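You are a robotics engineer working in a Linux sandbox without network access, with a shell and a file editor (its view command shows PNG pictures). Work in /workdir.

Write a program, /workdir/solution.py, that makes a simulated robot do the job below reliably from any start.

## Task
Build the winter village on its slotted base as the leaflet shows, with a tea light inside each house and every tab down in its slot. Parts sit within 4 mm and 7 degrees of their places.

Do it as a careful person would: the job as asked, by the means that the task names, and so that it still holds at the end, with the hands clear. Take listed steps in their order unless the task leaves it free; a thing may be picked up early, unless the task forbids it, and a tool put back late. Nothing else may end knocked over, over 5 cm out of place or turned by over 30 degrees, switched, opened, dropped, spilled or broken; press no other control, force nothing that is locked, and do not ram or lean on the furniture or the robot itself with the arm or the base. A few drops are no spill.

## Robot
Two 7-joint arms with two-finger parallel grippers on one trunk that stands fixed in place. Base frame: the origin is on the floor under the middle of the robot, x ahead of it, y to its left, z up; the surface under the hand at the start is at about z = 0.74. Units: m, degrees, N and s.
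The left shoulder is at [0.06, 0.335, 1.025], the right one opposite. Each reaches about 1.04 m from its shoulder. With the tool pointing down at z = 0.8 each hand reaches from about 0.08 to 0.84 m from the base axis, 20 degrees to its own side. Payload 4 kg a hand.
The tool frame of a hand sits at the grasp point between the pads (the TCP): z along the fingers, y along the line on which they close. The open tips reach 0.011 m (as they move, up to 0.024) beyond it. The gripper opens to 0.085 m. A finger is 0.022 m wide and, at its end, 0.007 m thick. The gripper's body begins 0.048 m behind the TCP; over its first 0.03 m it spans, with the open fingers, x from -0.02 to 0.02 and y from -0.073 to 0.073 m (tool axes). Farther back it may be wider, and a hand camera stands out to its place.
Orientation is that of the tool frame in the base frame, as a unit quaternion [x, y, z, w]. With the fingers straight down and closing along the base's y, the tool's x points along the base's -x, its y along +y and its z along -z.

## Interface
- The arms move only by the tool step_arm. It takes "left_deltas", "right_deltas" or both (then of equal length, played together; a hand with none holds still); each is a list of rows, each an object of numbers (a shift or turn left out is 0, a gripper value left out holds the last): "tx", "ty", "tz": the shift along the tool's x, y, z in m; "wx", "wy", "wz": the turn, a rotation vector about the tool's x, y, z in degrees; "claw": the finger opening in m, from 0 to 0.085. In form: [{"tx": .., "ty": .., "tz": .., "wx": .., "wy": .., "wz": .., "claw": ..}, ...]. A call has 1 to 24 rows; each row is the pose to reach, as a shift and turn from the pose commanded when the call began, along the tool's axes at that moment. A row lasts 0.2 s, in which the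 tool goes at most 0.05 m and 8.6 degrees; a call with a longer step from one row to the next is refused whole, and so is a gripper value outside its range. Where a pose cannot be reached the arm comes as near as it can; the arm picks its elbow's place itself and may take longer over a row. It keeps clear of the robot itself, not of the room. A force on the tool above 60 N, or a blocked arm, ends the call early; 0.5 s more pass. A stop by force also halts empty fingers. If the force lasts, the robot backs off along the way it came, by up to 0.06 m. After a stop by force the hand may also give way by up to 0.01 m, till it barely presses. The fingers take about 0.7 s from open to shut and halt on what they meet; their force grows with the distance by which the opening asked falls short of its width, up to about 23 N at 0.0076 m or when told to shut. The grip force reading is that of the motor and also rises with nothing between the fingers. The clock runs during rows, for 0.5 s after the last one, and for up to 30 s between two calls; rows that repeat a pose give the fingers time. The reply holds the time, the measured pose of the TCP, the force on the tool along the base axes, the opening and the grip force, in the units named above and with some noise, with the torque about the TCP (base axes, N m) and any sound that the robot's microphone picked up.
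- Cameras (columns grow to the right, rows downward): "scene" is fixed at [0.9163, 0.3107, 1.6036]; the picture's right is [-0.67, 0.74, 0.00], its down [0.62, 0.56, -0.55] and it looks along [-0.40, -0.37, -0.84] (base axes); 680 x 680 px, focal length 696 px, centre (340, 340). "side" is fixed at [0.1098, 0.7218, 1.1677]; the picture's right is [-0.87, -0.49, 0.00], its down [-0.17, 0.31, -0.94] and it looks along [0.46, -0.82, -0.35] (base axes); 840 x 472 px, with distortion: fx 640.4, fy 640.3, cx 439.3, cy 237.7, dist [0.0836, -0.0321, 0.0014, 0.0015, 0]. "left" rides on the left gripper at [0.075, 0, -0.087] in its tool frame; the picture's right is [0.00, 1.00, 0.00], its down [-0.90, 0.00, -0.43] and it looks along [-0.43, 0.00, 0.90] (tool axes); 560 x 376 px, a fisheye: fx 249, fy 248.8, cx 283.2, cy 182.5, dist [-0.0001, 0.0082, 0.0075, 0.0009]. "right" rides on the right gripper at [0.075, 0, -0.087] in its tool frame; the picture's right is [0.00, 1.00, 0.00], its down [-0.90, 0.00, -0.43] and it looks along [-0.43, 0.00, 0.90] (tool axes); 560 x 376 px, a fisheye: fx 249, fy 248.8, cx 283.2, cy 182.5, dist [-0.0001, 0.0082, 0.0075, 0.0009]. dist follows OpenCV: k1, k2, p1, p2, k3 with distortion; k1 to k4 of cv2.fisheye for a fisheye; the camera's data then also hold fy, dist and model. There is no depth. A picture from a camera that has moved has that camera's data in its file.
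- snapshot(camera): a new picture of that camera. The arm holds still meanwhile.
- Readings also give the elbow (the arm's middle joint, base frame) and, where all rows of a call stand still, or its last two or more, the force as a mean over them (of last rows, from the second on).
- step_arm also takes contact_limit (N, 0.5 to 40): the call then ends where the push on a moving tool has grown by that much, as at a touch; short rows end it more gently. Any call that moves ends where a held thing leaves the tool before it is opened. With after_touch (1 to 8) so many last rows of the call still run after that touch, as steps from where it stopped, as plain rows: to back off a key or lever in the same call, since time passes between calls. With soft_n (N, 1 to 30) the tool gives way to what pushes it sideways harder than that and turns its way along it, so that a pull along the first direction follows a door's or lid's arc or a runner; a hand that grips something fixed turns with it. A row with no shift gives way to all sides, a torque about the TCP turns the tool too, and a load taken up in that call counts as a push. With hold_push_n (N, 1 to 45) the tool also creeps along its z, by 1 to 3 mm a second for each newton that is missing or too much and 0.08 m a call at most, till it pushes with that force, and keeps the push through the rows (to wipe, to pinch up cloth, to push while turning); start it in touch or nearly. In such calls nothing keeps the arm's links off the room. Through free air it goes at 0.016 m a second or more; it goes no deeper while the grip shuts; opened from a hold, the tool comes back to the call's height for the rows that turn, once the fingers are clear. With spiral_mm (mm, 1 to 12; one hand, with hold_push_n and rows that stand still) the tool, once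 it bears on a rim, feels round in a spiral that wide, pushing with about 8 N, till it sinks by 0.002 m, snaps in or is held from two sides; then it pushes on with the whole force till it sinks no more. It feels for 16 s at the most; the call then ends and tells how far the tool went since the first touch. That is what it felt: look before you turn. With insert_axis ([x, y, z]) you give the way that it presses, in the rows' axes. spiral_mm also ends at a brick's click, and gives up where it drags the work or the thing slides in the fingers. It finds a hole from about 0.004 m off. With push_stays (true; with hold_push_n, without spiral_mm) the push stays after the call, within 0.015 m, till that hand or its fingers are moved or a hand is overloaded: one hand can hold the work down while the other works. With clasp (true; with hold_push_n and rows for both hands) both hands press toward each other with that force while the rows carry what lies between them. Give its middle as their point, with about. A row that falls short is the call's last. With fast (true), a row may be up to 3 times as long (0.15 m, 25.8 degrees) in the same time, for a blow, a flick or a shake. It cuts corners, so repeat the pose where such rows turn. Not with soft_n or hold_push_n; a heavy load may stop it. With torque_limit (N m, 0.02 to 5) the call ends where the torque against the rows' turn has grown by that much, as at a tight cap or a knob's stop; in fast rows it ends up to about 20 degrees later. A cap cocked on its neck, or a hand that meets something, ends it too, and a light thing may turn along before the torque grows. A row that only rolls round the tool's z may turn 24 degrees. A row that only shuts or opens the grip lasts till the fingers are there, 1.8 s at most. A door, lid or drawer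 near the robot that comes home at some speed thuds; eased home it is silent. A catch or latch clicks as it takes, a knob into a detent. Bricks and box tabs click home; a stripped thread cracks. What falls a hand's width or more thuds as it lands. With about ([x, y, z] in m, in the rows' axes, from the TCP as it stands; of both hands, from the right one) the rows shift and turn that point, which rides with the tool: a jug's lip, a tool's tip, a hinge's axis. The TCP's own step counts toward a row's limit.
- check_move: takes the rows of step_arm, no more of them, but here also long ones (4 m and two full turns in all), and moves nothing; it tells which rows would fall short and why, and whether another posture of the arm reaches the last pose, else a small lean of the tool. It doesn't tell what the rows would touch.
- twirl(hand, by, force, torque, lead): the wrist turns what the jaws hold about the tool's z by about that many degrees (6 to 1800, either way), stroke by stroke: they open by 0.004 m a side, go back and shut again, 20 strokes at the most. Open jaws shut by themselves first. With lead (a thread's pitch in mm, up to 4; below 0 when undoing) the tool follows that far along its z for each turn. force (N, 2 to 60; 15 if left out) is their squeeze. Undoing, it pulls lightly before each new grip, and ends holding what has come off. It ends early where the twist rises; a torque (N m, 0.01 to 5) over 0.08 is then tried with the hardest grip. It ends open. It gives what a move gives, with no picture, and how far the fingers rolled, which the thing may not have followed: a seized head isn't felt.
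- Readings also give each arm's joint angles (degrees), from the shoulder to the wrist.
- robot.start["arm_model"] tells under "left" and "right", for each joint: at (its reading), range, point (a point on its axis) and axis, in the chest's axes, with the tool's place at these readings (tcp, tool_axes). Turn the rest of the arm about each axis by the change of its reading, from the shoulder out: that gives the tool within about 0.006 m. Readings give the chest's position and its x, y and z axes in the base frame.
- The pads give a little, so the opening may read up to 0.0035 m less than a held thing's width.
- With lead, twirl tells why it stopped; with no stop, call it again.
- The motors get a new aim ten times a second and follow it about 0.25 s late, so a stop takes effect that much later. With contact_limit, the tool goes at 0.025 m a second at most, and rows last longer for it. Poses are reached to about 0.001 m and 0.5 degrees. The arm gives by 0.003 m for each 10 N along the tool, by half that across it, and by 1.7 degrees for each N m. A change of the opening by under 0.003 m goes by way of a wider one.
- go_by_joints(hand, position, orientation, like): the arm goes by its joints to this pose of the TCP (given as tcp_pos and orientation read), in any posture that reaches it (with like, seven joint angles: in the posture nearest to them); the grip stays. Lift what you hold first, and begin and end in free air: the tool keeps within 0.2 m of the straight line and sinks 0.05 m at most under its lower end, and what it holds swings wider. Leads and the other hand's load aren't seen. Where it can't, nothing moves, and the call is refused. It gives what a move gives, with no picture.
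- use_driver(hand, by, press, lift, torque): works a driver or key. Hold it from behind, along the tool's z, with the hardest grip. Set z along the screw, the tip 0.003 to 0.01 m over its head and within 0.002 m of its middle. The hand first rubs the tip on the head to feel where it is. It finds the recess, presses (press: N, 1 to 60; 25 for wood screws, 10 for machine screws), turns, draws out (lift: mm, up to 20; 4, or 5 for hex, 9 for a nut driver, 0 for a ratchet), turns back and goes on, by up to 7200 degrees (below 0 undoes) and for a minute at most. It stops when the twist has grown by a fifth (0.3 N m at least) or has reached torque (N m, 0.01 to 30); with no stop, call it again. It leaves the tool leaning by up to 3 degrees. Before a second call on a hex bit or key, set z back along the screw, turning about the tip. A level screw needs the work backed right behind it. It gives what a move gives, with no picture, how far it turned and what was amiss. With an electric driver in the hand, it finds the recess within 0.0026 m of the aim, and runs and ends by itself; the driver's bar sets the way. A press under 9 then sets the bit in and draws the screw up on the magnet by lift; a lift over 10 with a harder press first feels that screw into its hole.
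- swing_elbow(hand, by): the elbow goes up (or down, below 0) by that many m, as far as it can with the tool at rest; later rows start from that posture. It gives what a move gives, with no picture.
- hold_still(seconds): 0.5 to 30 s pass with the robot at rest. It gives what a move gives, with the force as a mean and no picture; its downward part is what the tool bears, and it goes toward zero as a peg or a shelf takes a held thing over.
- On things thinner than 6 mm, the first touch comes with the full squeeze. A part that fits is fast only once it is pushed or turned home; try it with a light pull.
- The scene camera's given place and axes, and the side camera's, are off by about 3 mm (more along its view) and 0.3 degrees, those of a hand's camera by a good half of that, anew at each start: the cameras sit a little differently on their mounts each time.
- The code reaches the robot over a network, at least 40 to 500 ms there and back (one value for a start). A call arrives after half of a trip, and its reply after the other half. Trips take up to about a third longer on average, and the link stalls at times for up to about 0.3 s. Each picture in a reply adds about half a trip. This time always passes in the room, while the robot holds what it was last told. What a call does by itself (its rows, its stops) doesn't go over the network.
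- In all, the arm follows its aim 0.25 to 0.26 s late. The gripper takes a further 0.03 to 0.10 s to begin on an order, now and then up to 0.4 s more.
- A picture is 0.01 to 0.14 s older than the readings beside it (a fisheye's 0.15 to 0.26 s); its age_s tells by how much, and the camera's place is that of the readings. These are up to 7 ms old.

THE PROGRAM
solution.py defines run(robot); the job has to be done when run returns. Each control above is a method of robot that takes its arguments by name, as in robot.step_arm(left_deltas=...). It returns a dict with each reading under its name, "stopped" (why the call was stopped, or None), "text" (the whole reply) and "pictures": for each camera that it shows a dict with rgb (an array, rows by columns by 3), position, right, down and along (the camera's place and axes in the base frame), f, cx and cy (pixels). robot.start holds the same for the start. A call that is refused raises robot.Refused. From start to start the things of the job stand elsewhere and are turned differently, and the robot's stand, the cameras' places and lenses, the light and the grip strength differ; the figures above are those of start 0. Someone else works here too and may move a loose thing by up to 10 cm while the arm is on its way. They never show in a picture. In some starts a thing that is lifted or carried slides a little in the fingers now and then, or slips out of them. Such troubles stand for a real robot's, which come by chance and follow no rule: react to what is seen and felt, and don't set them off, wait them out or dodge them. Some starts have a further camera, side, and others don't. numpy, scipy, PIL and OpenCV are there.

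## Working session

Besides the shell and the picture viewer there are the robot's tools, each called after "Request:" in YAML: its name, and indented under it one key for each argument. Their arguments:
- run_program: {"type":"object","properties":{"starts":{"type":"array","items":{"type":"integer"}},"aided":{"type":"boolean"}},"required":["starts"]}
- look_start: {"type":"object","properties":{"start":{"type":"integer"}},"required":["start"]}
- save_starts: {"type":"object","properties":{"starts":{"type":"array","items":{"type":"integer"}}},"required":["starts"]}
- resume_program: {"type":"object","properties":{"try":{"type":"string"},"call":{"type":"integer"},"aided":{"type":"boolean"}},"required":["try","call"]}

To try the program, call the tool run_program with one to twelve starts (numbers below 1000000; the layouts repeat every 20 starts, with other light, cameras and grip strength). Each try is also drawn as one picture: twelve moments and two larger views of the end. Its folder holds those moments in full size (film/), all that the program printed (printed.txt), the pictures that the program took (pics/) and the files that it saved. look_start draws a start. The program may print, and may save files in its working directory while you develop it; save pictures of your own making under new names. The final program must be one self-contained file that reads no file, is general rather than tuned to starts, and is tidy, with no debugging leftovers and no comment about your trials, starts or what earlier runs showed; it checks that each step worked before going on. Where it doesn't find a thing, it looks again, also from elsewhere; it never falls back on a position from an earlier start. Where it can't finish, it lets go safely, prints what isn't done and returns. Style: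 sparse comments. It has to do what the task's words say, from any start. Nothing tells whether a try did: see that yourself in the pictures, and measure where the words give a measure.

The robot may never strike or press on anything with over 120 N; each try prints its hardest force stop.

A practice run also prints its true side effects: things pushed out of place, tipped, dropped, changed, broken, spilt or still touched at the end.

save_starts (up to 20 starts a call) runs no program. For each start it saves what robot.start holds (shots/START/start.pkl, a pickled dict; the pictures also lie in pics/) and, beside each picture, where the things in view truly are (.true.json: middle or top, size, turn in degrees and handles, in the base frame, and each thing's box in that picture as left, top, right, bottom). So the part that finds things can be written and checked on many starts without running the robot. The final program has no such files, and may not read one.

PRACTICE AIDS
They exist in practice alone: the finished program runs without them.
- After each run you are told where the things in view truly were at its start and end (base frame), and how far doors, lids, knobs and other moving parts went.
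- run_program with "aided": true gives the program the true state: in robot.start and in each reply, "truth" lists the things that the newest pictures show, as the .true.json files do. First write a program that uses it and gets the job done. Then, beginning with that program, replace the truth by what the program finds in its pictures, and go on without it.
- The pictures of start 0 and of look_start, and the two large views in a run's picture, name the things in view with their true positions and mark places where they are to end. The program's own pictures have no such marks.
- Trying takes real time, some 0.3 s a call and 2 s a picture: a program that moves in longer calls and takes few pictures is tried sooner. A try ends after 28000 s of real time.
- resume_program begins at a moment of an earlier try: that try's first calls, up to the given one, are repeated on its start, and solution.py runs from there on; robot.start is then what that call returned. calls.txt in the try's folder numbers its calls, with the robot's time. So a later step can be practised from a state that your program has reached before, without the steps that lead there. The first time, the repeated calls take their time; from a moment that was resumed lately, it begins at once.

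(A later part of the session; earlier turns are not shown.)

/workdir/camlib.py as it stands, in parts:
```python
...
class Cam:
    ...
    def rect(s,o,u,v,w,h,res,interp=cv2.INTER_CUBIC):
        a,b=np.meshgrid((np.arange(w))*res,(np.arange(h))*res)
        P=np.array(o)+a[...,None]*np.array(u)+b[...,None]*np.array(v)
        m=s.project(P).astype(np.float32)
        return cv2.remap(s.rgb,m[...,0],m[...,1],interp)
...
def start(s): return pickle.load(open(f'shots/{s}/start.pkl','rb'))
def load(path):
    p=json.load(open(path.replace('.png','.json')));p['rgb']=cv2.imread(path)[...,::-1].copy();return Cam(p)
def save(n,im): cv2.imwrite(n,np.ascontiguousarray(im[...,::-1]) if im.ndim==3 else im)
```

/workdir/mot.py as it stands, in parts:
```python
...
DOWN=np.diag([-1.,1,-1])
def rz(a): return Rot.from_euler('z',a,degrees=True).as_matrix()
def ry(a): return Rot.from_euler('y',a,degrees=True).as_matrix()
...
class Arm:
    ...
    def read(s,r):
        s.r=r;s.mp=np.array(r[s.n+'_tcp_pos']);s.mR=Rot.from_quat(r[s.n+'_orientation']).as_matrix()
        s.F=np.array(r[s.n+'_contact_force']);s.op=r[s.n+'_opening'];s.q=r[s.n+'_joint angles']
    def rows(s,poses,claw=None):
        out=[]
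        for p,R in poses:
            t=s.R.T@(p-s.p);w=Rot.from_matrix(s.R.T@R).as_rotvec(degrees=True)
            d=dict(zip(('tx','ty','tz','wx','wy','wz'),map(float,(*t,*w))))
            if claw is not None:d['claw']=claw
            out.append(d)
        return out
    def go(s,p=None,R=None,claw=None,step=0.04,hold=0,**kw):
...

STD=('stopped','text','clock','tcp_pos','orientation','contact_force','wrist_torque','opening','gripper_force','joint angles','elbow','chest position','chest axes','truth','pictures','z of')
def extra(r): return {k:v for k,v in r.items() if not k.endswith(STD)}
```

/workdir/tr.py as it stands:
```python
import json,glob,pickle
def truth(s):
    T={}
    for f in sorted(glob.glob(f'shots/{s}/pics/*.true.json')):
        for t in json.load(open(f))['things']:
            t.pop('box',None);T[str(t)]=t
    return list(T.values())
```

View /workdir/v/a.png

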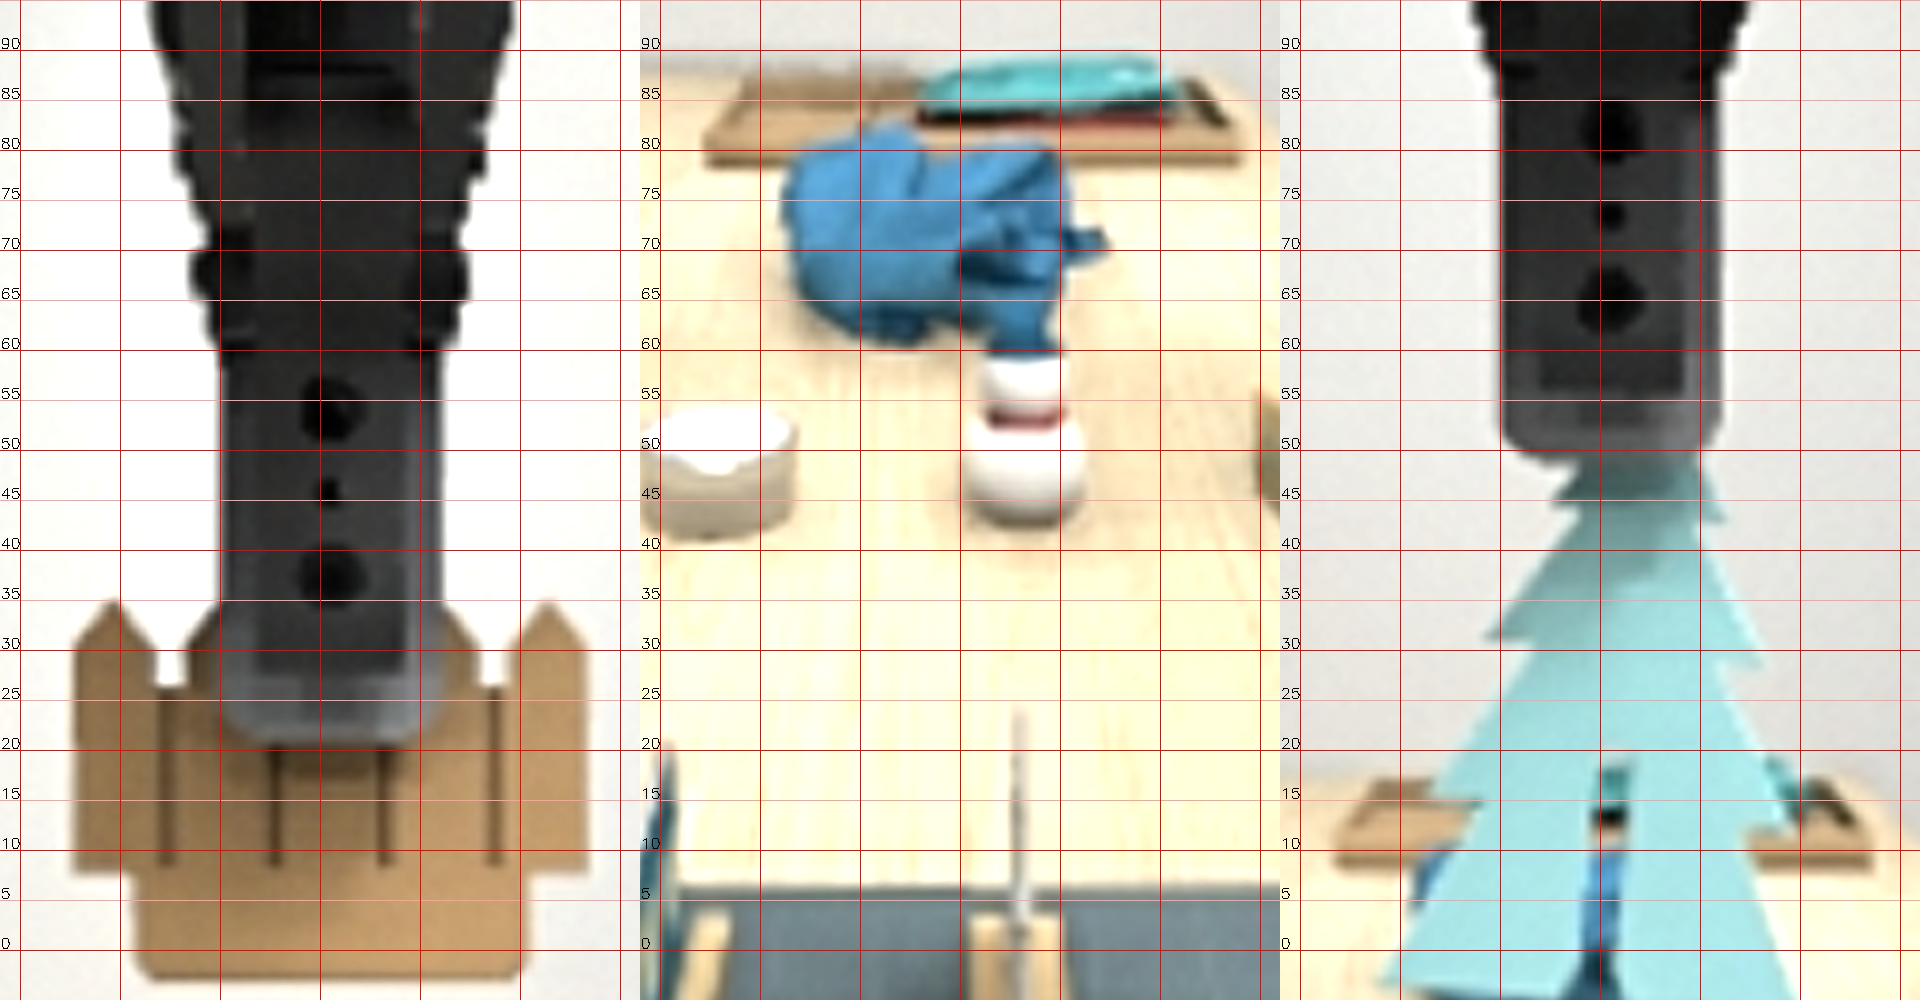

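View /workdir/v/b.png

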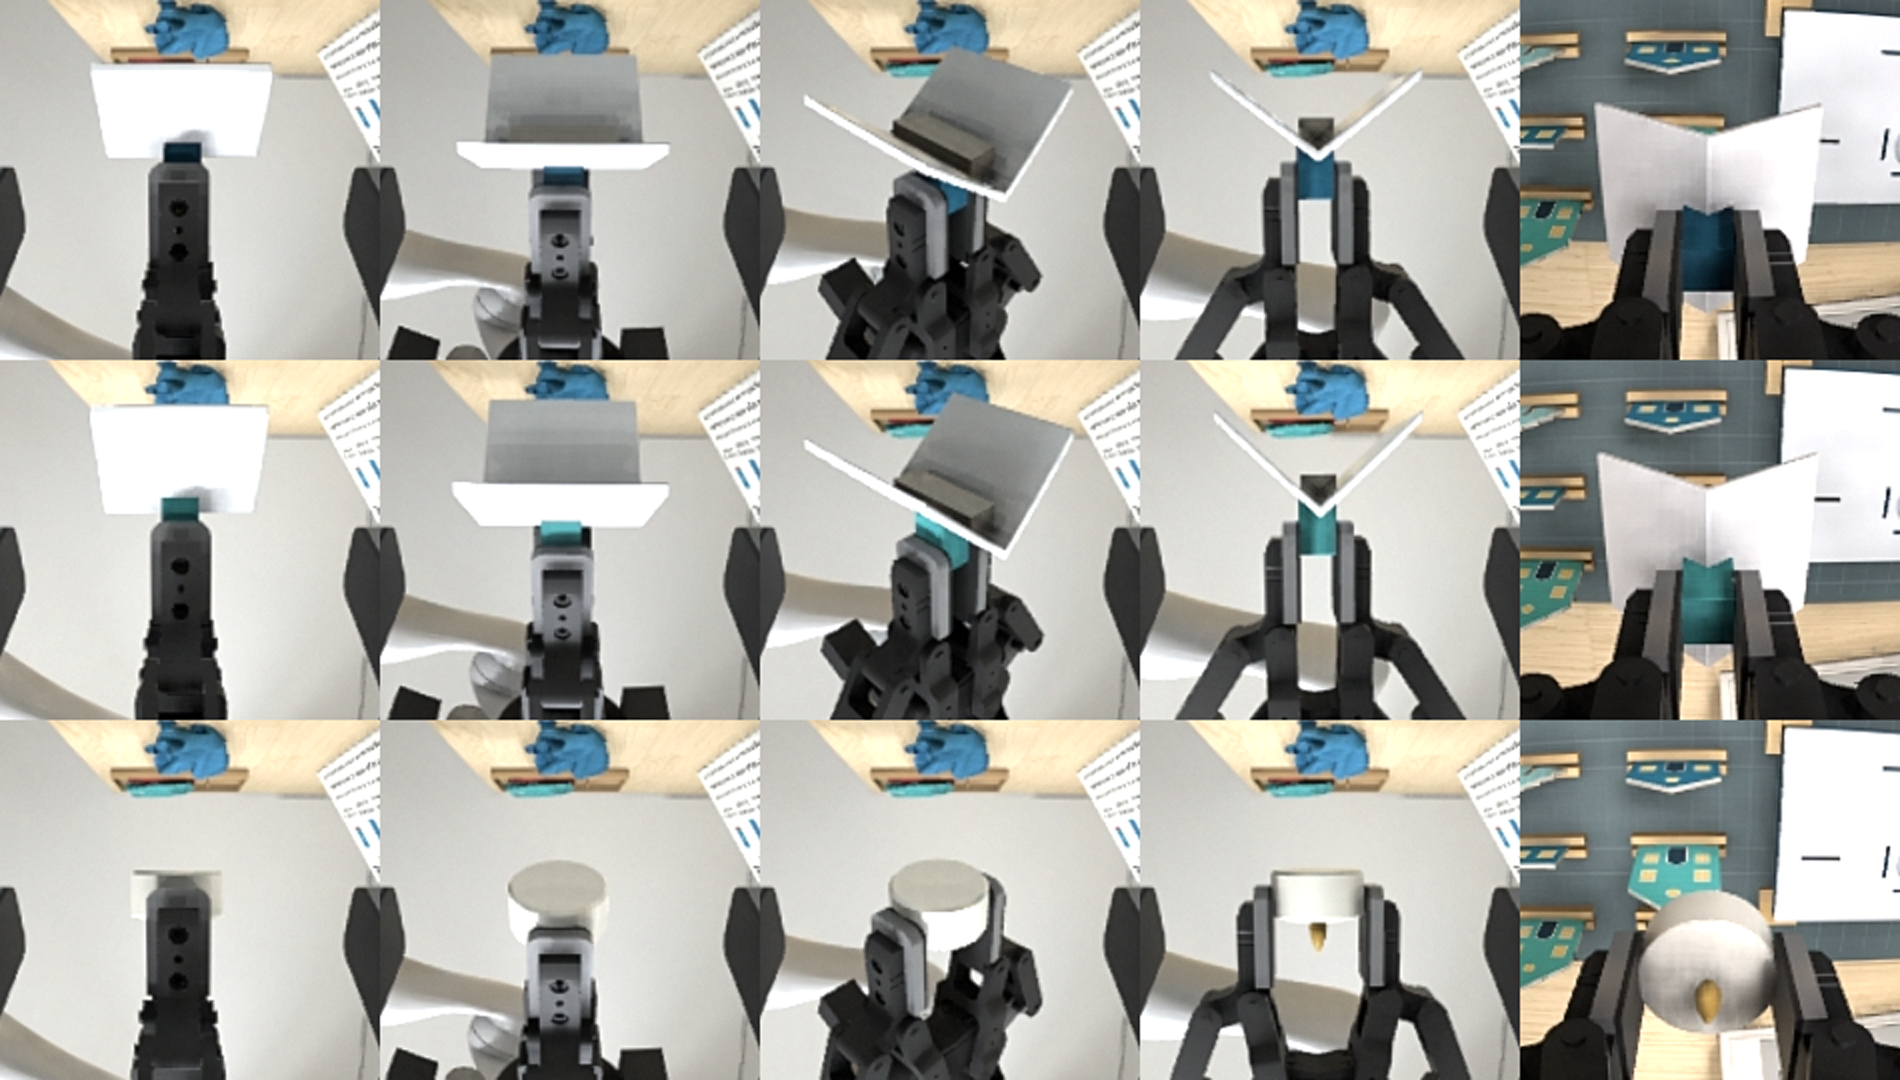

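```bash
cd /workdir; cat > showroof.py <<'E'
from camlib import *
from scipy.spatial.transform import Rotation as Rot
P=pickle.load(open('runs/006_start6/parts.pkl','rb'))
ims=[]
def grid(im):
    im=np.clip(im*1.2,0,255).astype(np.uint8)
    for z in range(0,60,5):
        cv2.line(im,(0,440-z*8),(640,440-z*8),(255,0,0) if z%10==0 else (255,160,160),1);cv2.putText(im,str(z),(0,438-z*8),0,0.5,(0,0,0))
    for x in range(-30,31,10): cv2.line(im,(320+x*8,0),(320+x*8,1000),(255,0,0),1)
    return im
for n,off in (('bl3',0.029),('te3',0.029),('ba3',0)):
    h,g,r,a,b=P[n]
    c=Cam(list(a['pictures'].values())[0])
    p=np.array(r[h+'_tcp_pos']);R=Rot.from_quat(r[h+'_orientation']).as_matrix()
    H=g[h+'_tcp_pos'][2]-0.748
    sg=np.sign((c.pos-p)@R[:,0]);print(H)
    o=p+R@np.array([sg*off,-0.04,H-0.055])
    ims.append(grid(c.rect(o,R[:,1],R[:,2],640,480,0.000125)))
for n,z in (('bl2',0.013),('te2',0.017)):
    h,g,r,a,b=P[n]
    c=Cam(list(a['pictures'].values())[0])
    p=np.array(r[h+'_tcp_pos']);R=Rot.from_quat(r[h+'_orientation']).as_matrix()
    H=g[h+'_tcp_pos'][2]-0.748
    o=p+R@np.array([-0.04,-0.025,H-z])
    ims.append(grid(c.rect(o,R[:,0],R[:,1],640,480,0.000125)))
h,g,r,a,b=P['te0'];c=Cam(list(b['pictures'].values())[0]);p=np.array(r[h+'_tcp_pos']);R=Rot.from_quat(r[h+'_orientation']).as_matrix();H=g[h+'_tcp_pos'][2]-0.748
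ims.append(grid(c.rect(p+R@np.array([0.029,-0.04,H-0.055]),R[:,1],R[:,2],640,480,0.000125)))
print(R.T@(c.pos-p),R.T@c.R)
save('v/a.png',np.vstack([np.hstack(ims[:3]),np.hstack(ims[3:])]))
for s in (0,1,2,6):
  d=start(s)
  for h in ('left','right'):
    c=Cam(d['pictures'][h]);p=np.array(d[h+'_tcp_pos']);R=Rot.from_quat(d[h+'_orientation']).as_matrix()
    print(s,np.round(R.T@(c.pos-p),4),np.round((R.T@c.R).T.ravel(),4))
E
python3 showroof.py
```

```text
0.057699999999999974
0.06389999999999996
0.02939999999999998
[ 0.07517512  0.00032562 -0.0876495 ] [[-7.36631026e-04 -9.02347735e-01 -4.31008147e-01]
 [ 9.99998881e-01 -1.03636142e-04 -1.49211649e-03]
 [ 1.30173991e-03 -4.31008764e-01  9.02346802e-01]]
0 [ 0.076  -0.0001 -0.0863] [ 3.000e-04  1.000e+00  1.400e-03 -9.023e-01  9.000e-04 -4.312e-01
 -4.312e-01 -1.100e-03  9.023e-01]
0 [ 0.075   0.0003 -0.0879] [ 1.700e-03  1.000e+00  8.000e-04 -9.026e-01  1.900e-03 -4.304e-01
 -4.304e-01  0.000e+00  9.026e-01]
1 [ 0.075   0.0007 -0.0869] [-0.000e+00  1.000e+00 -9.000e-04 -9.028e-01 -4.000e-04 -4.300e-01
 -4.300e-01  8.000e-04  9.028e-01]
1 [ 0.0747  0.0001 -0.0878] [ 7.000e-04  1.000e+00 -8.000e-04 -9.022e-01  3.000e-04 -4.312e-01
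 -4.312e-01  1.000e-03  9.022e-01]
2 [ 0.0753  0.0006 -0.0867] [-1.300e-03  1.000e+00  1.500e-03 -9.027e-01 -5.000e-04 -4.302e-01
 -4.302e-01 -1.900e-03  9.027e-01]
2 [ 0.0745 -0.0001 -0.0878] [-3.000e-04  1.000e+00  7.000e-04 -9.025e-01  1.000e-04 -4.308e-01
 -4.308e-01 -8.000e-04  9.025e-01]
6 [ 0.0754 -0.001  -0.0863] [ 8.000e-04  1.000e+00  9.000e-04 -9.029e-01  1.100e-03 -4.298e-01
 -4.298e-01 -5.000e-04  9.029e-01]
6 [ 0.0754  0.0002 -0.0881] [ 2.000e-04  1.000e+00 -1.000e-04 -9.023e-01  1.000e-04 -4.310e-01
 -4.310e-01  2.000e-04  9.023e-01]
```

View /workdir/v/a.png

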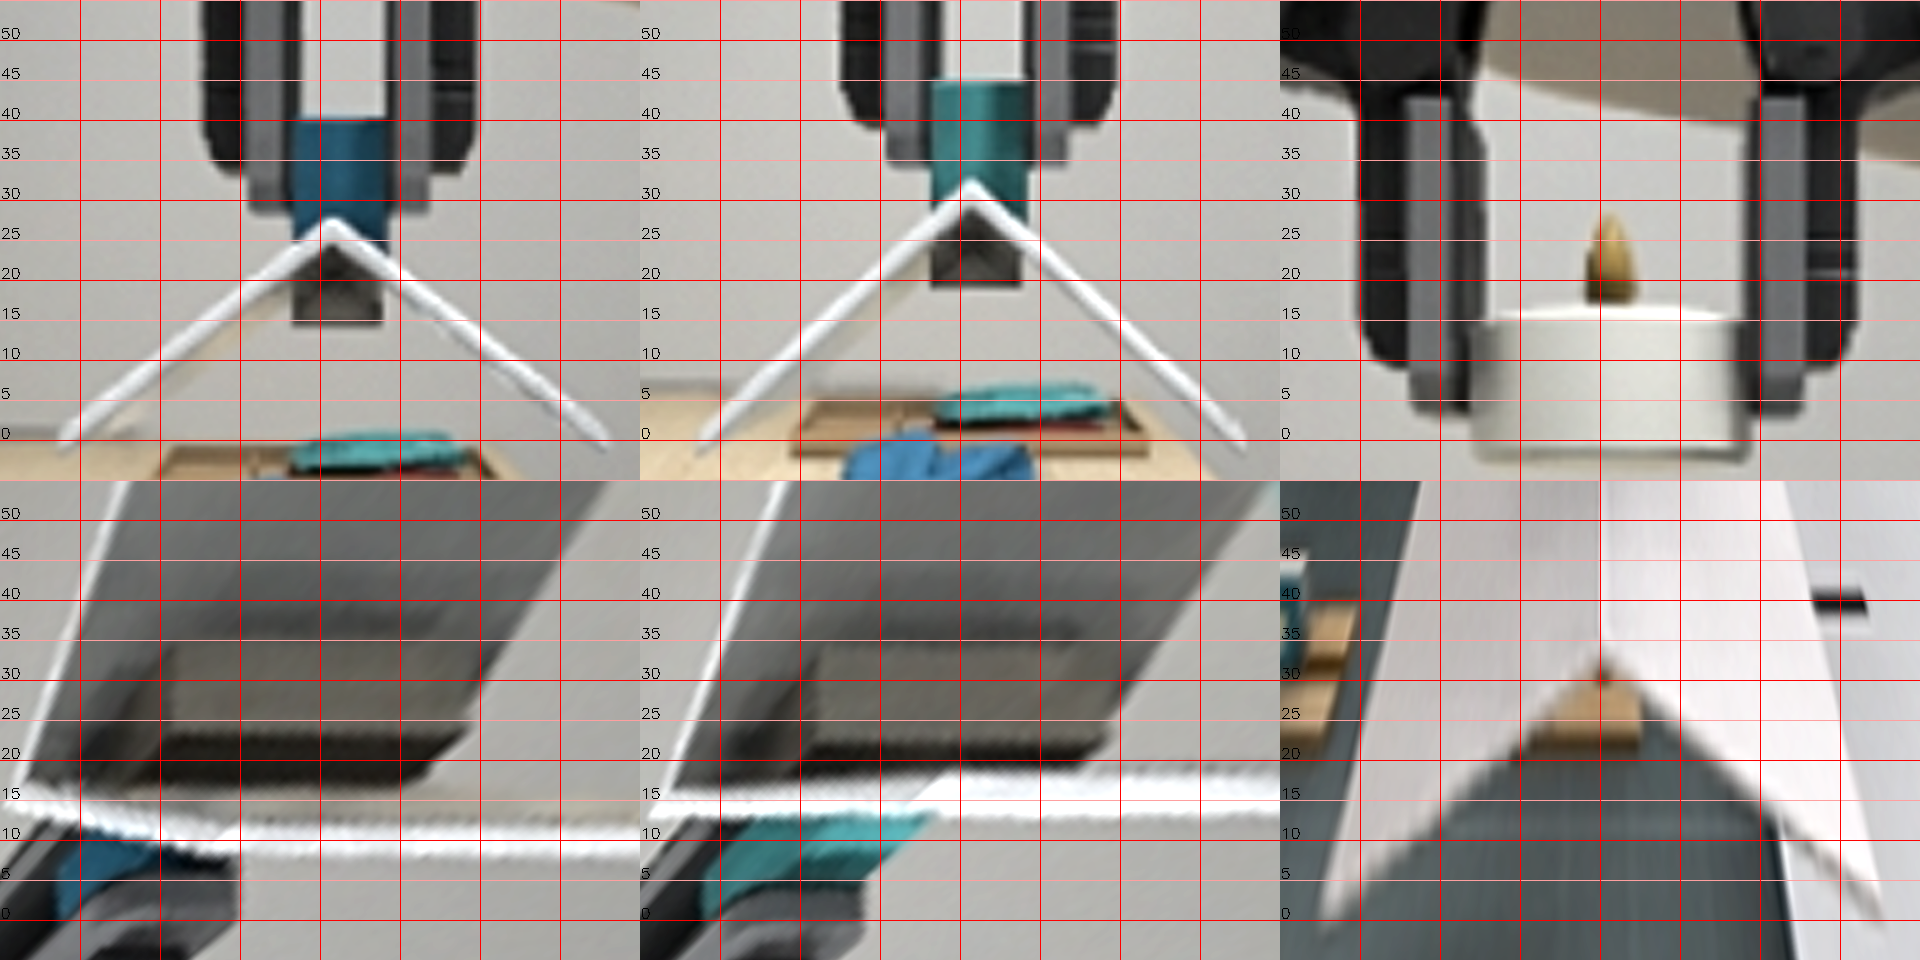

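```bash
cd /workdir
cat mot.py > solution.py; cat >> solution.py <<'E'
def run(robot):
    L=Arm(robot,'left');R=Arm(robot,'right');L.s=1;R.s=-1
    TR={x['name']:x for x in robot.start['truth'][::-1]}
    t=TR['tall fir crown']['centre']
    K=np.array([round(t[0],2)-0.02,round(t[1],2)-0.22,0])
    log=open('log.txt','w');D=[]
    def snap(A,tag,last,**kw):
        r=robot.snapshot(camera=A.n);D.append(dict(tag=tag,hand=A.n,pic=r['pictures'][A.n],r=last.r,truth=r.get('truth'),K=K,**kw));return r
    def aim(A,t,az=45,el=30,d=0.24,roll=25):
        v=rz(-A.s*az)@ry(el)@[1,0,0]
        Q=rz(A.s*roll)@DOWN;a=Q@[-0.34,0,0.94]
        Q=Rot.align_vectors([v],[a])[0].as_matrix()@Q
        return t-d*v-Q@[0.075,0,-0.087],Q
    def park(A): A.go([0.42,A.s*0.45+K[1],1.02],rz(A.s*20)@DOWN,claw=0.085)
    park(L);park(R)
    print(robot.check_move(left_deltas=L.rows([(np.array([0.4,0.3,0.9]),DOWN),(np.array([0.233,0.249,0.78]),DOWN),(np.array([0.42,-0.4,1.0]),DOWN)])),robot.check_move(left_deltas=L.rows([(np.array([0.4,0.3,0.9]),DOWN)])),file=log)
    for A in (L,R):
        s=A.s
        for p in ((0.03,0.33,0.96),(-0.13,0.3,0.96),(-0.13,0.1,0.96)):
            A.go(K+np.array(p)*[1,s,1],DOWN,hold=1);snap(A,'survey',A)
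        for p,y in (((0,.03,.9),0),((0,0.03,.83),0),((0,.03,.85),90),((-.02,0,.85),180),((0,-.05,.88),90)):
            A.go(K+np.array(p)*[1,s,1],rz(y*s)@DOWN,hold=1);snap(A,'cal',A)
        for az,el in ((45,45),(80,40),(10,40)):
            A.go(*aim(A,K+[0,0,0.78],az,el),hold=1);snap(A,'cal',A);print(A.q,file=log)
        park(A)
    jobs={'left':[('bear',-.1,.22,.806),('teal side wall',-.04,.22,.814),('tall fir crown',.02,.22,.836),('blue gable wall',.08,.22,.819),('short fir foot',.02,.32,.809),('blue side wall',.08,.32,.796)],
      'right':[('fence',-.1,-.22,.785),('teal gable wall',.02,-.22,.841),('tall fir foot',.08,-.22,.828),('short fir crown',-.04,-.32,.812)]}
    for H,V in ((L,R),(R,L)):
        s=H.s
        for k,(n,x,y,top) in enumerate(jobs[H.n]):
            p=K+[x,y,top+0.024-0.016]
            H.go([p[0],p[1],0.96],rz(90*s)@DOWN,claw=0.02);H.go(p+[0,0,0.04],hold=1);snap(H,'above',H,name=n);H.go(p,step=0.01)
            H.go(claw=0.0);g=H.r
            H.go(p+[0,0,0.11],step=0.02)
            show=K+[0.02,0.05*(k%3-1),p[2]+0.11]
            H.go(show,rz(90*s*(k%2==0))@DOWN);V.go(*aim(V,show-[0,0,0.05]),hold=1)
            r=snap(V,'held',V,name=n,grip=g);snap(H,'own',V,name=n,grip=g)
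            print(n,H.op,V.q,[(np.round(np.array(t['centre'])-H.mp,3),t['tilt'],round(t['foot_top_z'][0]-0.858,3)) for t in r['truth'] if t['name']==n and t['centre'][2]>0.85],file=log)
            H.go(p+[0,0,0.11],rz(90*s)@DOWN);H.go(p+[0,0,0.015]);H.go(p,contact_limit=5,step=0.004)
            if H.mp[2]>p[2]+0.003:H.go(hold=5,hold_push_n=6,spiral_mm=3)
            H.go(claw=0.02);H.go([p[0],p[1],0.96])
        park(H);park(V)
    log.close();pickle.dump(D,open('data.pkl','wb'))
E
```

```text
(no output)
```

Request:
run_program:
  starts: [2,5,8,13]
  aided: true

```text
start 2: the program ran to its end; ended at 361 s after 208 calls; force stops 0; side effects: none; picture: runs/007_start2/film.png
truly, at the start (base frame, m): blue gable wall middle [0.561, 0.31, 0.783], turned -90.0 degrees; blue side wall middle [0.501, -0.23, 0.772], turned -90.0 degrees; blue gable wall middle [0.441, -0.13, 0.783], turned -90.0 degrees; blue side wall middle [0.561, 0.41, 0.772], turned -90.0 degrees; blue chimney roof middle [0.313, -0.081, 0.771], turned 89.0 degrees; battery tea light middle [0.339, 0.306, 0.764], turned 164.0 degrees; teal gable wall middle [0.502, -0.13, 0.794], turned -90.0 degrees; teal side wall middle [0.441, 0.31, 0.781], turned -90.0 degrees; teal gable wall middle [0.562, -0.23, 0.794], turned -90.0 degrees; teal side wall middle [0.441, 0.41, 0.781], turned -90.0 degrees; teal chimney roof middle [0.353, 0.164, 0.774], turned -37.0 degrees; battery tea light middle [0.614, -0.004, 0.761], turned 160.0 degrees; tall fir foot middle [0.562, -0.13, 0.788], turned -90.0 degrees; tall fir crown middle [0.5, 0.31, 0.792], turned -90.0 degrees; short fir foot middle [0.501, 0.41, 0.778], turned -90.0 degrees; short fir crown middle [0.44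, -0.23, 0.78], turned -90.0 degrees
truly, at the end (base frame, m): blue gable wall middle [0.537, 0.309, 0.759], turned -88.0 degrees; blue side wall middle [0.501, -0.23, 0.772], turned -90.0 degrees; blue gable wall middle [0.442, -0.13, 0.783], turned -90.0 degrees; blue side wall middle [0.561, 0.409, 0.772], turned -90.0 degrees; blue chimney roof middle [0.313, -0.081, 0.771], turned 89.0 degrees; battery tea light middle [0.334, 0.356, 0.764], turned 148.0 degrees; teal gable wall middle [0.496, -0.13, 0.794], turned -90.0 degrees; teal side wall middle [0.443, 0.31, 0.781], turned -90.0 degrees; teal gable wall middle [0.564, -0.23, 0.794], turned -90.0 degrees; teal side wall middle [0.442, 0.41, 0.781], turned -90.0 degrees; teal chimney roof middle [0.353, 0.164, 0.774], turned -37.0 degrees; battery tea light middle [0.615, -0.004, 0.761], turned 160.0 degrees; tall fir foot middle [0.563, -0.133, 0.788], turned -90.0 degrees; tall fir crown middle [0.497, 0.313, 0.792], turned -90.0 degrees; short fir foot middle [0.498, 0.41, 0.778], turned -90.0 degrees; short fir crown middle [0.44, -0.224, 0.78], turned -90.0 degrees
STOP stopped in row 6 (left hand): it sank and bears again, or is held from two sides; the commanded pose is now the measured one
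OFF left [ 0.0068  0.0138 -0.0023] {}
OFF left [-0.0181 -0.0139  0.0202] {}
OFF left [-0.0012 -0.0014 -0.001 ] {'left_mean force': [-0.31, -0.18, 5.8], 'right_mean force': [-0.02, 0.05, 0.0], 'the left tool went since the first touch': [-0.0014, -0.0015, -0.0011]}
OFF left [-0.0021 -0.0016 -0.0039] {}
STOP stopped in row 1 (left hand): the held thing left the tool; the commanded pose is now the measured one
OFF left [-1.0e-04  1.6e-03 -3.0e-04] {'left_mean force': [0.25, 0.07, 5.98], 'right_mean force': [-0.01, 0.01, 0.04], 'the left tool went since the first touch': [-0.0005, 0.0015, 0.0001]}
OFF left [-0.0018  0.0015 -0.0038] {}
OFF right [ 0.00266117 -0.00365868  0.00036621] {}
OFF right [-0.0005  0.0029 -0.003 ] {}
OFF right [-0.0022  0.0003  0.004 ] {}
STOP stopped in row 6 (right hand): it sank and bears again, or is held from two sides; the commanded pose is now the measured one

start 5: the program ran to its end; ended at 371 s after 210 calls; force stops 0; side effects: none; picture: runs/007_start5/film.png
truly, at the start (base frame, m): blue gable wall middle [0.561, 0.31, 0.783], turned -90.0 degrees; blue side wall middle [0.501, -0.23, 0.772], turned -90.0 degrees; blue gable wall middle [0.442, -0.13, 0.783], turned -90.0 degrees; blue side wall middle [0.561, 0.41, 0.772], turned -90.0 degrees; blue chimney roof middle [0.292, -0.021, 0.771], turned 121.0 degrees; battery tea light middle [0.309, -0.143, 0.764], turned -40.0 degrees; teal gable wall middle [0.502, -0.13, 0.794], turned -90.0 degrees; teal side wall middle [0.441, 0.31, 0.781], turned -90.0 degrees; teal gable wall middle [0.562, -0.23, 0.794], turned -90.0 degrees; teal side wall middle [0.441, 0.41, 0.781], turned -90.0 degrees; teal chimney roof middle [0.326, 0.159, 0.774],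 turned 67.0 degrees; battery tea light middle [0.283, 0.301, 0.764], turned -77.0 degrees; tall fir foot middle [0.562, -0.13, 0.788], turned -90.0 degrees; tall fir crown middle [0.5, 0.31, 0.792], turned -90.0 degrees; short fir foot middle [0.501, 0.41, 0.778], turned -90.0 degrees; short fir crown middle [0.44, -0.23, 0.78], turned -90.0 degrees
truly, at the end (base frame, m): blue gable wall middle [0.537, 0.315, 0.759], turned -88.0 degrees; blue side wall middle [0.501, -0.23, 0.772], turned -90.0 degrees; blue gable wall middle [0.443, -0.13, 0.783], turned -90.0 degrees; blue side wall middle [0.562, 0.411, 0.772], turned -90.0 degrees; blue chimney roof middle [0.292, -0.021, 0.771], turned 121.0 degrees; battery tea light middle [0.309, -0.143, 0.764], turned -40.0 degrees; teal gable wall middle [0.564, -0.139, 0.794], turned -90.0 degrees; teal side wall middle [0.443, 0.312, 0.781], turned -90.0 degrees; teal gable wall middle [0.564, -0.23, 0.794], turned -90.0 degrees; teal side wall middle [0.443, 0.41, 0.781], turned -90.0 degrees; teal chimney roof middle [0.326, 0.159, 0.774], turned 67.0 degrees; battery tea light middle [0.283, 0.301, 0.764], turned -77.0 degrees; tall fir foot middle [0.61, -0.135, 0.749], turned -90.0 degrees; tall fir crown middle [0.497, 0.31, 0.792], turned -90.0 degrees; short fir foot middle [0.499, 0.406, 0.778], turned -90.0 degrees; short fir crown middle [0.44, -0.235, 0.78], turned -90.0 degrees
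OFF right [ 0.0012 -0.0029  0.0033] {}
OFF right [-0.0009  0.0014 -0.0042] {}
OFF right [-1.0e-04  3.6e-03 -2.2e-03] {}
OFF right [-0.0004 -0.0023  0.0037] {}
OFF right [-0.0025 -0.0008  0.0038] {}
OFF left [ 0.0018  0.0019 -0.0034] {}
OFF right [ 0.00346117  0.00254132 -0.00563379] {}
OFF left [-0.0013 -0.0015  0.0036] {}
STOP stopped in row 6 (left hand): it sank and bears again, or is held from two sides; the commanded pose is now the measured one
OFF left [-0.0025 -0.0013  0.003 ] {}
OFF left [ 0.0031  0.0004 -0.0037] {}
OFF left [-0.0029  0.0002  0.003 ] {}
OFF left [ 0.0027  0.0012 -0.0037] {}
OFF left [-0.0034  0.0021  0.0015] {}
OFF left [ 0.0172  0.0105 -0.0002] {}
OFF left [-0.0242 -0.01    0.0183] {}
OFF left [ 0.0021 -0.0044 -0.0022] {}
OFF left [ 0.001   0.0011 -0.0005] {'left_mean force': [-0.3, -0.21, 5.88], 'right_mean force': [-0.05, -0.1, -0.01], 'the left tool went since the first touch': [0.001, 0.0011, -0.0003]}
OFF left [-0.0027  0.0029 -0.0027] {}
OFF left [-0.0009 -0.001   0.0064] {}
OFF left [ 0.0022  0.0014 -0.0057] {}
OFF right [-0.0049 -0.0009  0.0038] {}
OFF left [-0.00413883 -0.00164132  0.00236621] {}
OFF right [ 0.0037  0.0002 -0.0029] {}
OFF right [ 0.0003 -0.003  -0.0004] {'left_mean force': [-0.01, 0.01, 0.07], 'right_mean force': [-1.15, -0.48, 5.73], 'the right tool went since the first touch': [0.0003, -0.003, -0.0001]}
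OFF right [ 0.0014 -0.0029 -0.0003] {'left_mean force': [0.04, 0.05, 0.01], 'right_mean force': [-0.5, -0.09, 5.85], 'the right tool went since the first touch': [0.0007, -0.0028, -0.0002]}
OFF right [ 0.     -0.0019 -0.0052] {}
OFF right [0.0021 0.0011 0.0095] {}
STOP stopped in row 3 (right hand): the held thing left the tool; the commanded pose is now the measured one
OFF left [ 0.00256117 -0.00284132 -0.00253379] {}
OFF right [0.0048 0.0008 0.0105] {}
STOP stopped in row 6 (right hand): it sank and bears again, or is held from two sides; the commanded pose is now the measured one
OFF right [ 0.0012 -0.0037 -0.0012] {}
OFF right [-0.0023  0.0052  0.0015] {}
OFF right [ 0.0021 -0.0039 -0.0018] {}
STOP stopped in row 6 (right hand): it sank and bears again, or is held from two sides; the commanded pose is now the measured one
OFF left [ 0.0044  0.0045 -0.0016] {}

start 8: the program ran to its end; ended at 319 s after 206 calls; force stops 0; side effects: none; picture: runs/007_start8/film.png
truly, at the start (base frame, m): blue gable wall middle [0.561, 0.16, 0.783], turned -90.0 degrees; blue side wall middle [0.501, -0.38, 0.772], turned -90.0 degrees; blue gable wall middle [0.442, -0.28, 0.783], turned -90.0 degrees; blue side wall middle [0.561, 0.26, 0.772], turned -90.0 degrees; blue chimney roof middle [0.383, -0.373, 0.771], turned -83.0 degrees; battery tea light middle [0.286, 0.087, 0.764], turned 3.0 degrees; teal gable wall middle [0.502, -0.28, 0.794], turned -90.0 degrees; teal side wall middle [0.441, 0.16, 0.781], turned -90.0 degrees; teal gable wall middle [0.562, -0.38, 0.794], turned -90.0 degrees; teal side wall middle [0.441, 0.26, 0.781], turned -90.0 degrees; teal chimney roof middle [0.293, -0.179, 0.774], turned 36.0 degrees; battery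 tea light middle [0.281, 0.17, 0.764], turned 48.0 degrees; tall fir foot middle [0.562, -0.28, 0.788], turned -90.0 degrees; tall fir crown middle [0.5, 0.16, 0.792], turned -90.0 degrees; short fir foot middle [0.501, 0.26, 0.778], turned -90.0 degrees; short fir crown middle [0.44, -0.38, 0.78], turned -90.0 degrees
truly, at the end (base frame, m): blue gable wall middle [0.56, 0.167, 0.783], turned -89.0 degrees; blue side wall middle [0.501, -0.38, 0.772], turned -90.0 degrees; blue gable wall middle [0.442, -0.28, 0.783], turned -90.0 degrees; blue side wall middle [0.559, 0.256, 0.772], turned -90.0 degrees; blue chimney roof middle [0.383, -0.373, 0.771], turned -83.0 degrees; battery tea light middle [0.286, 0.087, 0.764], turned 3.0 degrees; teal gable wall middle [0.501, -0.278, 0.794], turned -91.0 degrees; teal side wall middle [0.439, 0.16, 0.781], turned -90.0 degrees; teal gable wall middle [0.563, -0.38, 0.794], turned -90.0 degrees; teal side wall middle [0.442, 0.26, 0.781], turned -90.0 degrees; teal chimney roof middle [0.293, -0.179, 0.774], turned 36.0 degrees; battery tea light middle [0.281, 0.17, 0.764], turned 48.0 degrees; tall fir foot middle [0.563, -0.282, 0.788], turned -90.0 degrees; tall fir crown middle [0.5, 0.162, 0.792], turned -90.0 degrees; short fir foot middle [0.482, 0.212, 0.757], turned -89.0 degrees; short fir crown middle [0.44, -0.38, 0.78], turned -90.0 degrees
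OFF right [-0.0088 -0.0257 -0.0145] {'right hand out of reach, approached as far as the arm can': 'row 7 (row 7: joint 1 at its end (1 is at the shoulder); short by 0.005 m and 6.0 degrees)'}
OFF left [0.0104 0.0145 0.0004] {}
OFF left [-0.0222 -0.0123  0.0165] {}
STOP stopped in row 6 (left hand): it sank and bears again, or is held from two sides; the commanded pose is now the measured one
STOP stopped in row 7 (left hand): the held thing left the tool; the commanded pose is now the measured one
OFF left [8.0e-04 4.6e-03 1.0e-04] {}
OFF right [ 0.0023  0.0013 -0.0005] {'left_mean force': [-0.03, 0.07, 0.03], 'right_mean force': [-0.1, -0.14, 5.87], 'the right tool went since the first touch': [0.0021, 0.0014, -0.0002]}
OFF right [ 0.0043 -0.0338 -0.0027] {'right hand out of reach, approached as far as the arm can': 'row 7 (row 7: joint 1 at its end (1 is at the shoulder); short by 0.034 m and 0.0 degrees)'}

start 13: the program ran to its end; ended at 370 s after 210 calls; force stops 0; side effects: none; picture: runs/007_start13/film.png
truly, at the start (base frame, m): blue gable wall middle [0.561, 0.31, 0.783], turned -90.0 degrees; blue side wall middle [0.501, -0.23, 0.772], turned -90.0 degrees; blue gable wall middle [0.442, -0.13, 0.783], turned -90.0 degrees; blue side wall middle [0.561, 0.41, 0.772], turned -90.0 degrees; blue chimney roof middle [0.312, -0.089, 0.771], turned -116.0 degrees; battery tea light middle [0.289, 0.108, 0.764], turned -90.0 degrees; teal gable wall middle [0.502, -0.13, 0.794], turned -90.0 degrees; teal side wall middle [0.441, 0.31, 0.781], turned -90.0 degrees; teal gable wall middle [0.562, -0.23, 0.794], turned -90.0 degrees; teal side wall middle [0.441, 0.41, 0.781], turned -90.0 degrees; teal chimney roof middle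 [0.621, 0.395, 0.77], turned 28.0 degrees; battery tea light middle [0.264, 0.012, 0.761], turned -119.0 degrees; tall fir foot middle [0.562, -0.13, 0.788], turned -90.0 degrees; tall fir crown middle [0.5, 0.31, 0.792], turned -90.0 degrees; short fir foot middle [0.501, 0.41, 0.778], turned -90.0 degrees; short fir crown middle [0.44, -0.23, 0.78], turned -90.0 degrees
truly, at the end (base frame, m): blue gable wall middle [0.534, 0.31, 0.769], turned -88.0 degrees; blue side wall middle [0.501, -0.23, 0.772], turned -90.0 degrees; blue gable wall middle [0.443, -0.13, 0.783], turned -90.0 degrees; blue side wall middle [0.562, 0.41, 0.772], turned -90.0 degrees; blue chimney roof middle [0.312, -0.089, 0.771], turned -116.0 degrees; battery tea light middle [0.289, 0.108, 0.764], turned -90.0 degrees; teal gable wall middle [0.497, -0.129, 0.794], turned -90.0 degrees; teal side wall middle [0.44, 0.311, 0.781], turned -90.0 degrees; teal gable wall middle [0.564, -0.23, 0.794], turned -90.0 degrees; teal side wall middle [0.443, 0.41, 0.781], turned -90.0 degrees; teal chimney roof middle [0.621, 0.395, 0.77], turned 28.0 degrees; battery tea light middle [0.263, 0.012, 0.761], turned -118.0 degrees; tall fir foot middle [0.557, -0.131, 0.788], turned -90.0 degrees; tall fir crown middle [0.497, 0.314, 0.792], turned -90.0 degrees; short fir foot middle [0.5, 0.412, 0.778], turned -91.0 degrees; short fir crown middle [0.44, -0.225, 0.78], turned -90.0 degrees
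OFF left [ 0.0014  0.0036 -0.0106] {'left_mean force': [-0.7, 0.22, 5.71], 'right_mean force': [0.05, -0.04, 0.0], 'the left tool went since the first touch': [0.0008, 0.003, -0.0003]}
OFF left [ 0.0047  0.0137 -0.0038] {}
OFF right [ 0.00016117 -0.00355868  0.00196621] {}
OFF left [-0.0161 -0.0117  0.0157] {}
OFF left [-0.0011  0.0004 -0.0009] {'left_mean force': [-0.21, -0.21, 5.82], 'right_mean force': [-0.08, 0.04, -0.04], 'the left tool went since the first touch': [-0.0012, 0.0003, -0.0007]}
OFF left [-0.004   0.0024 -0.0052] {}
OFF left [-0.0002 -0.0041  0.001 ] {}
OFF left [-0.0021  0.0024 -0.01  ] {'left_mean force': [-0.75, 0.23, 5.51], 'right_mean force': [-0.03, -0.01, 0.06], 'the left tool went since the first touch': [-0.0018, 0.0014, -0.0003]}
OFF left [-0.0005  0.0031 -0.0029] {}
OFF right [ 0.0002 -0.0008 -0.0004] {'left_mean force': [-0.07, 0.04, 0.04], 'right_mean force': [-0.17, 0.08, 5.91], 'the right tool went since the first touch': [-0.0002, -0.0009, -0.0001]}
OFF right [ 0.0016 -0.0031 -0.005 ] {}
OFF right [0.001  0.0014 0.0098] {}
OFF right [-0.0026  0.0003 -0.0075] {'left_mean force': [-0.2, -0.04, -0.13], 'right_mean force': [1.4, 0.16, 0.78]}
STOP stopped in row 6 (right hand): the held thing left the tool; the commanded pose is now the measured one
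OFF right [ 0.0022 -0.0005 -0.0006] {'left_mean force': [0.02, 0.01, 0.05], 'right_mean force': [-0.08, 0.16, 5.96], 'the right tool went since the first touch': [0.0018, -0.001, -0.0004]}
OFF right [-0.0015 -0.0012 -0.0064] {}
STOP stopped in row 6 (right hand): it sank and bears again, or is held from two sides; the commanded pose is now the measured one
```

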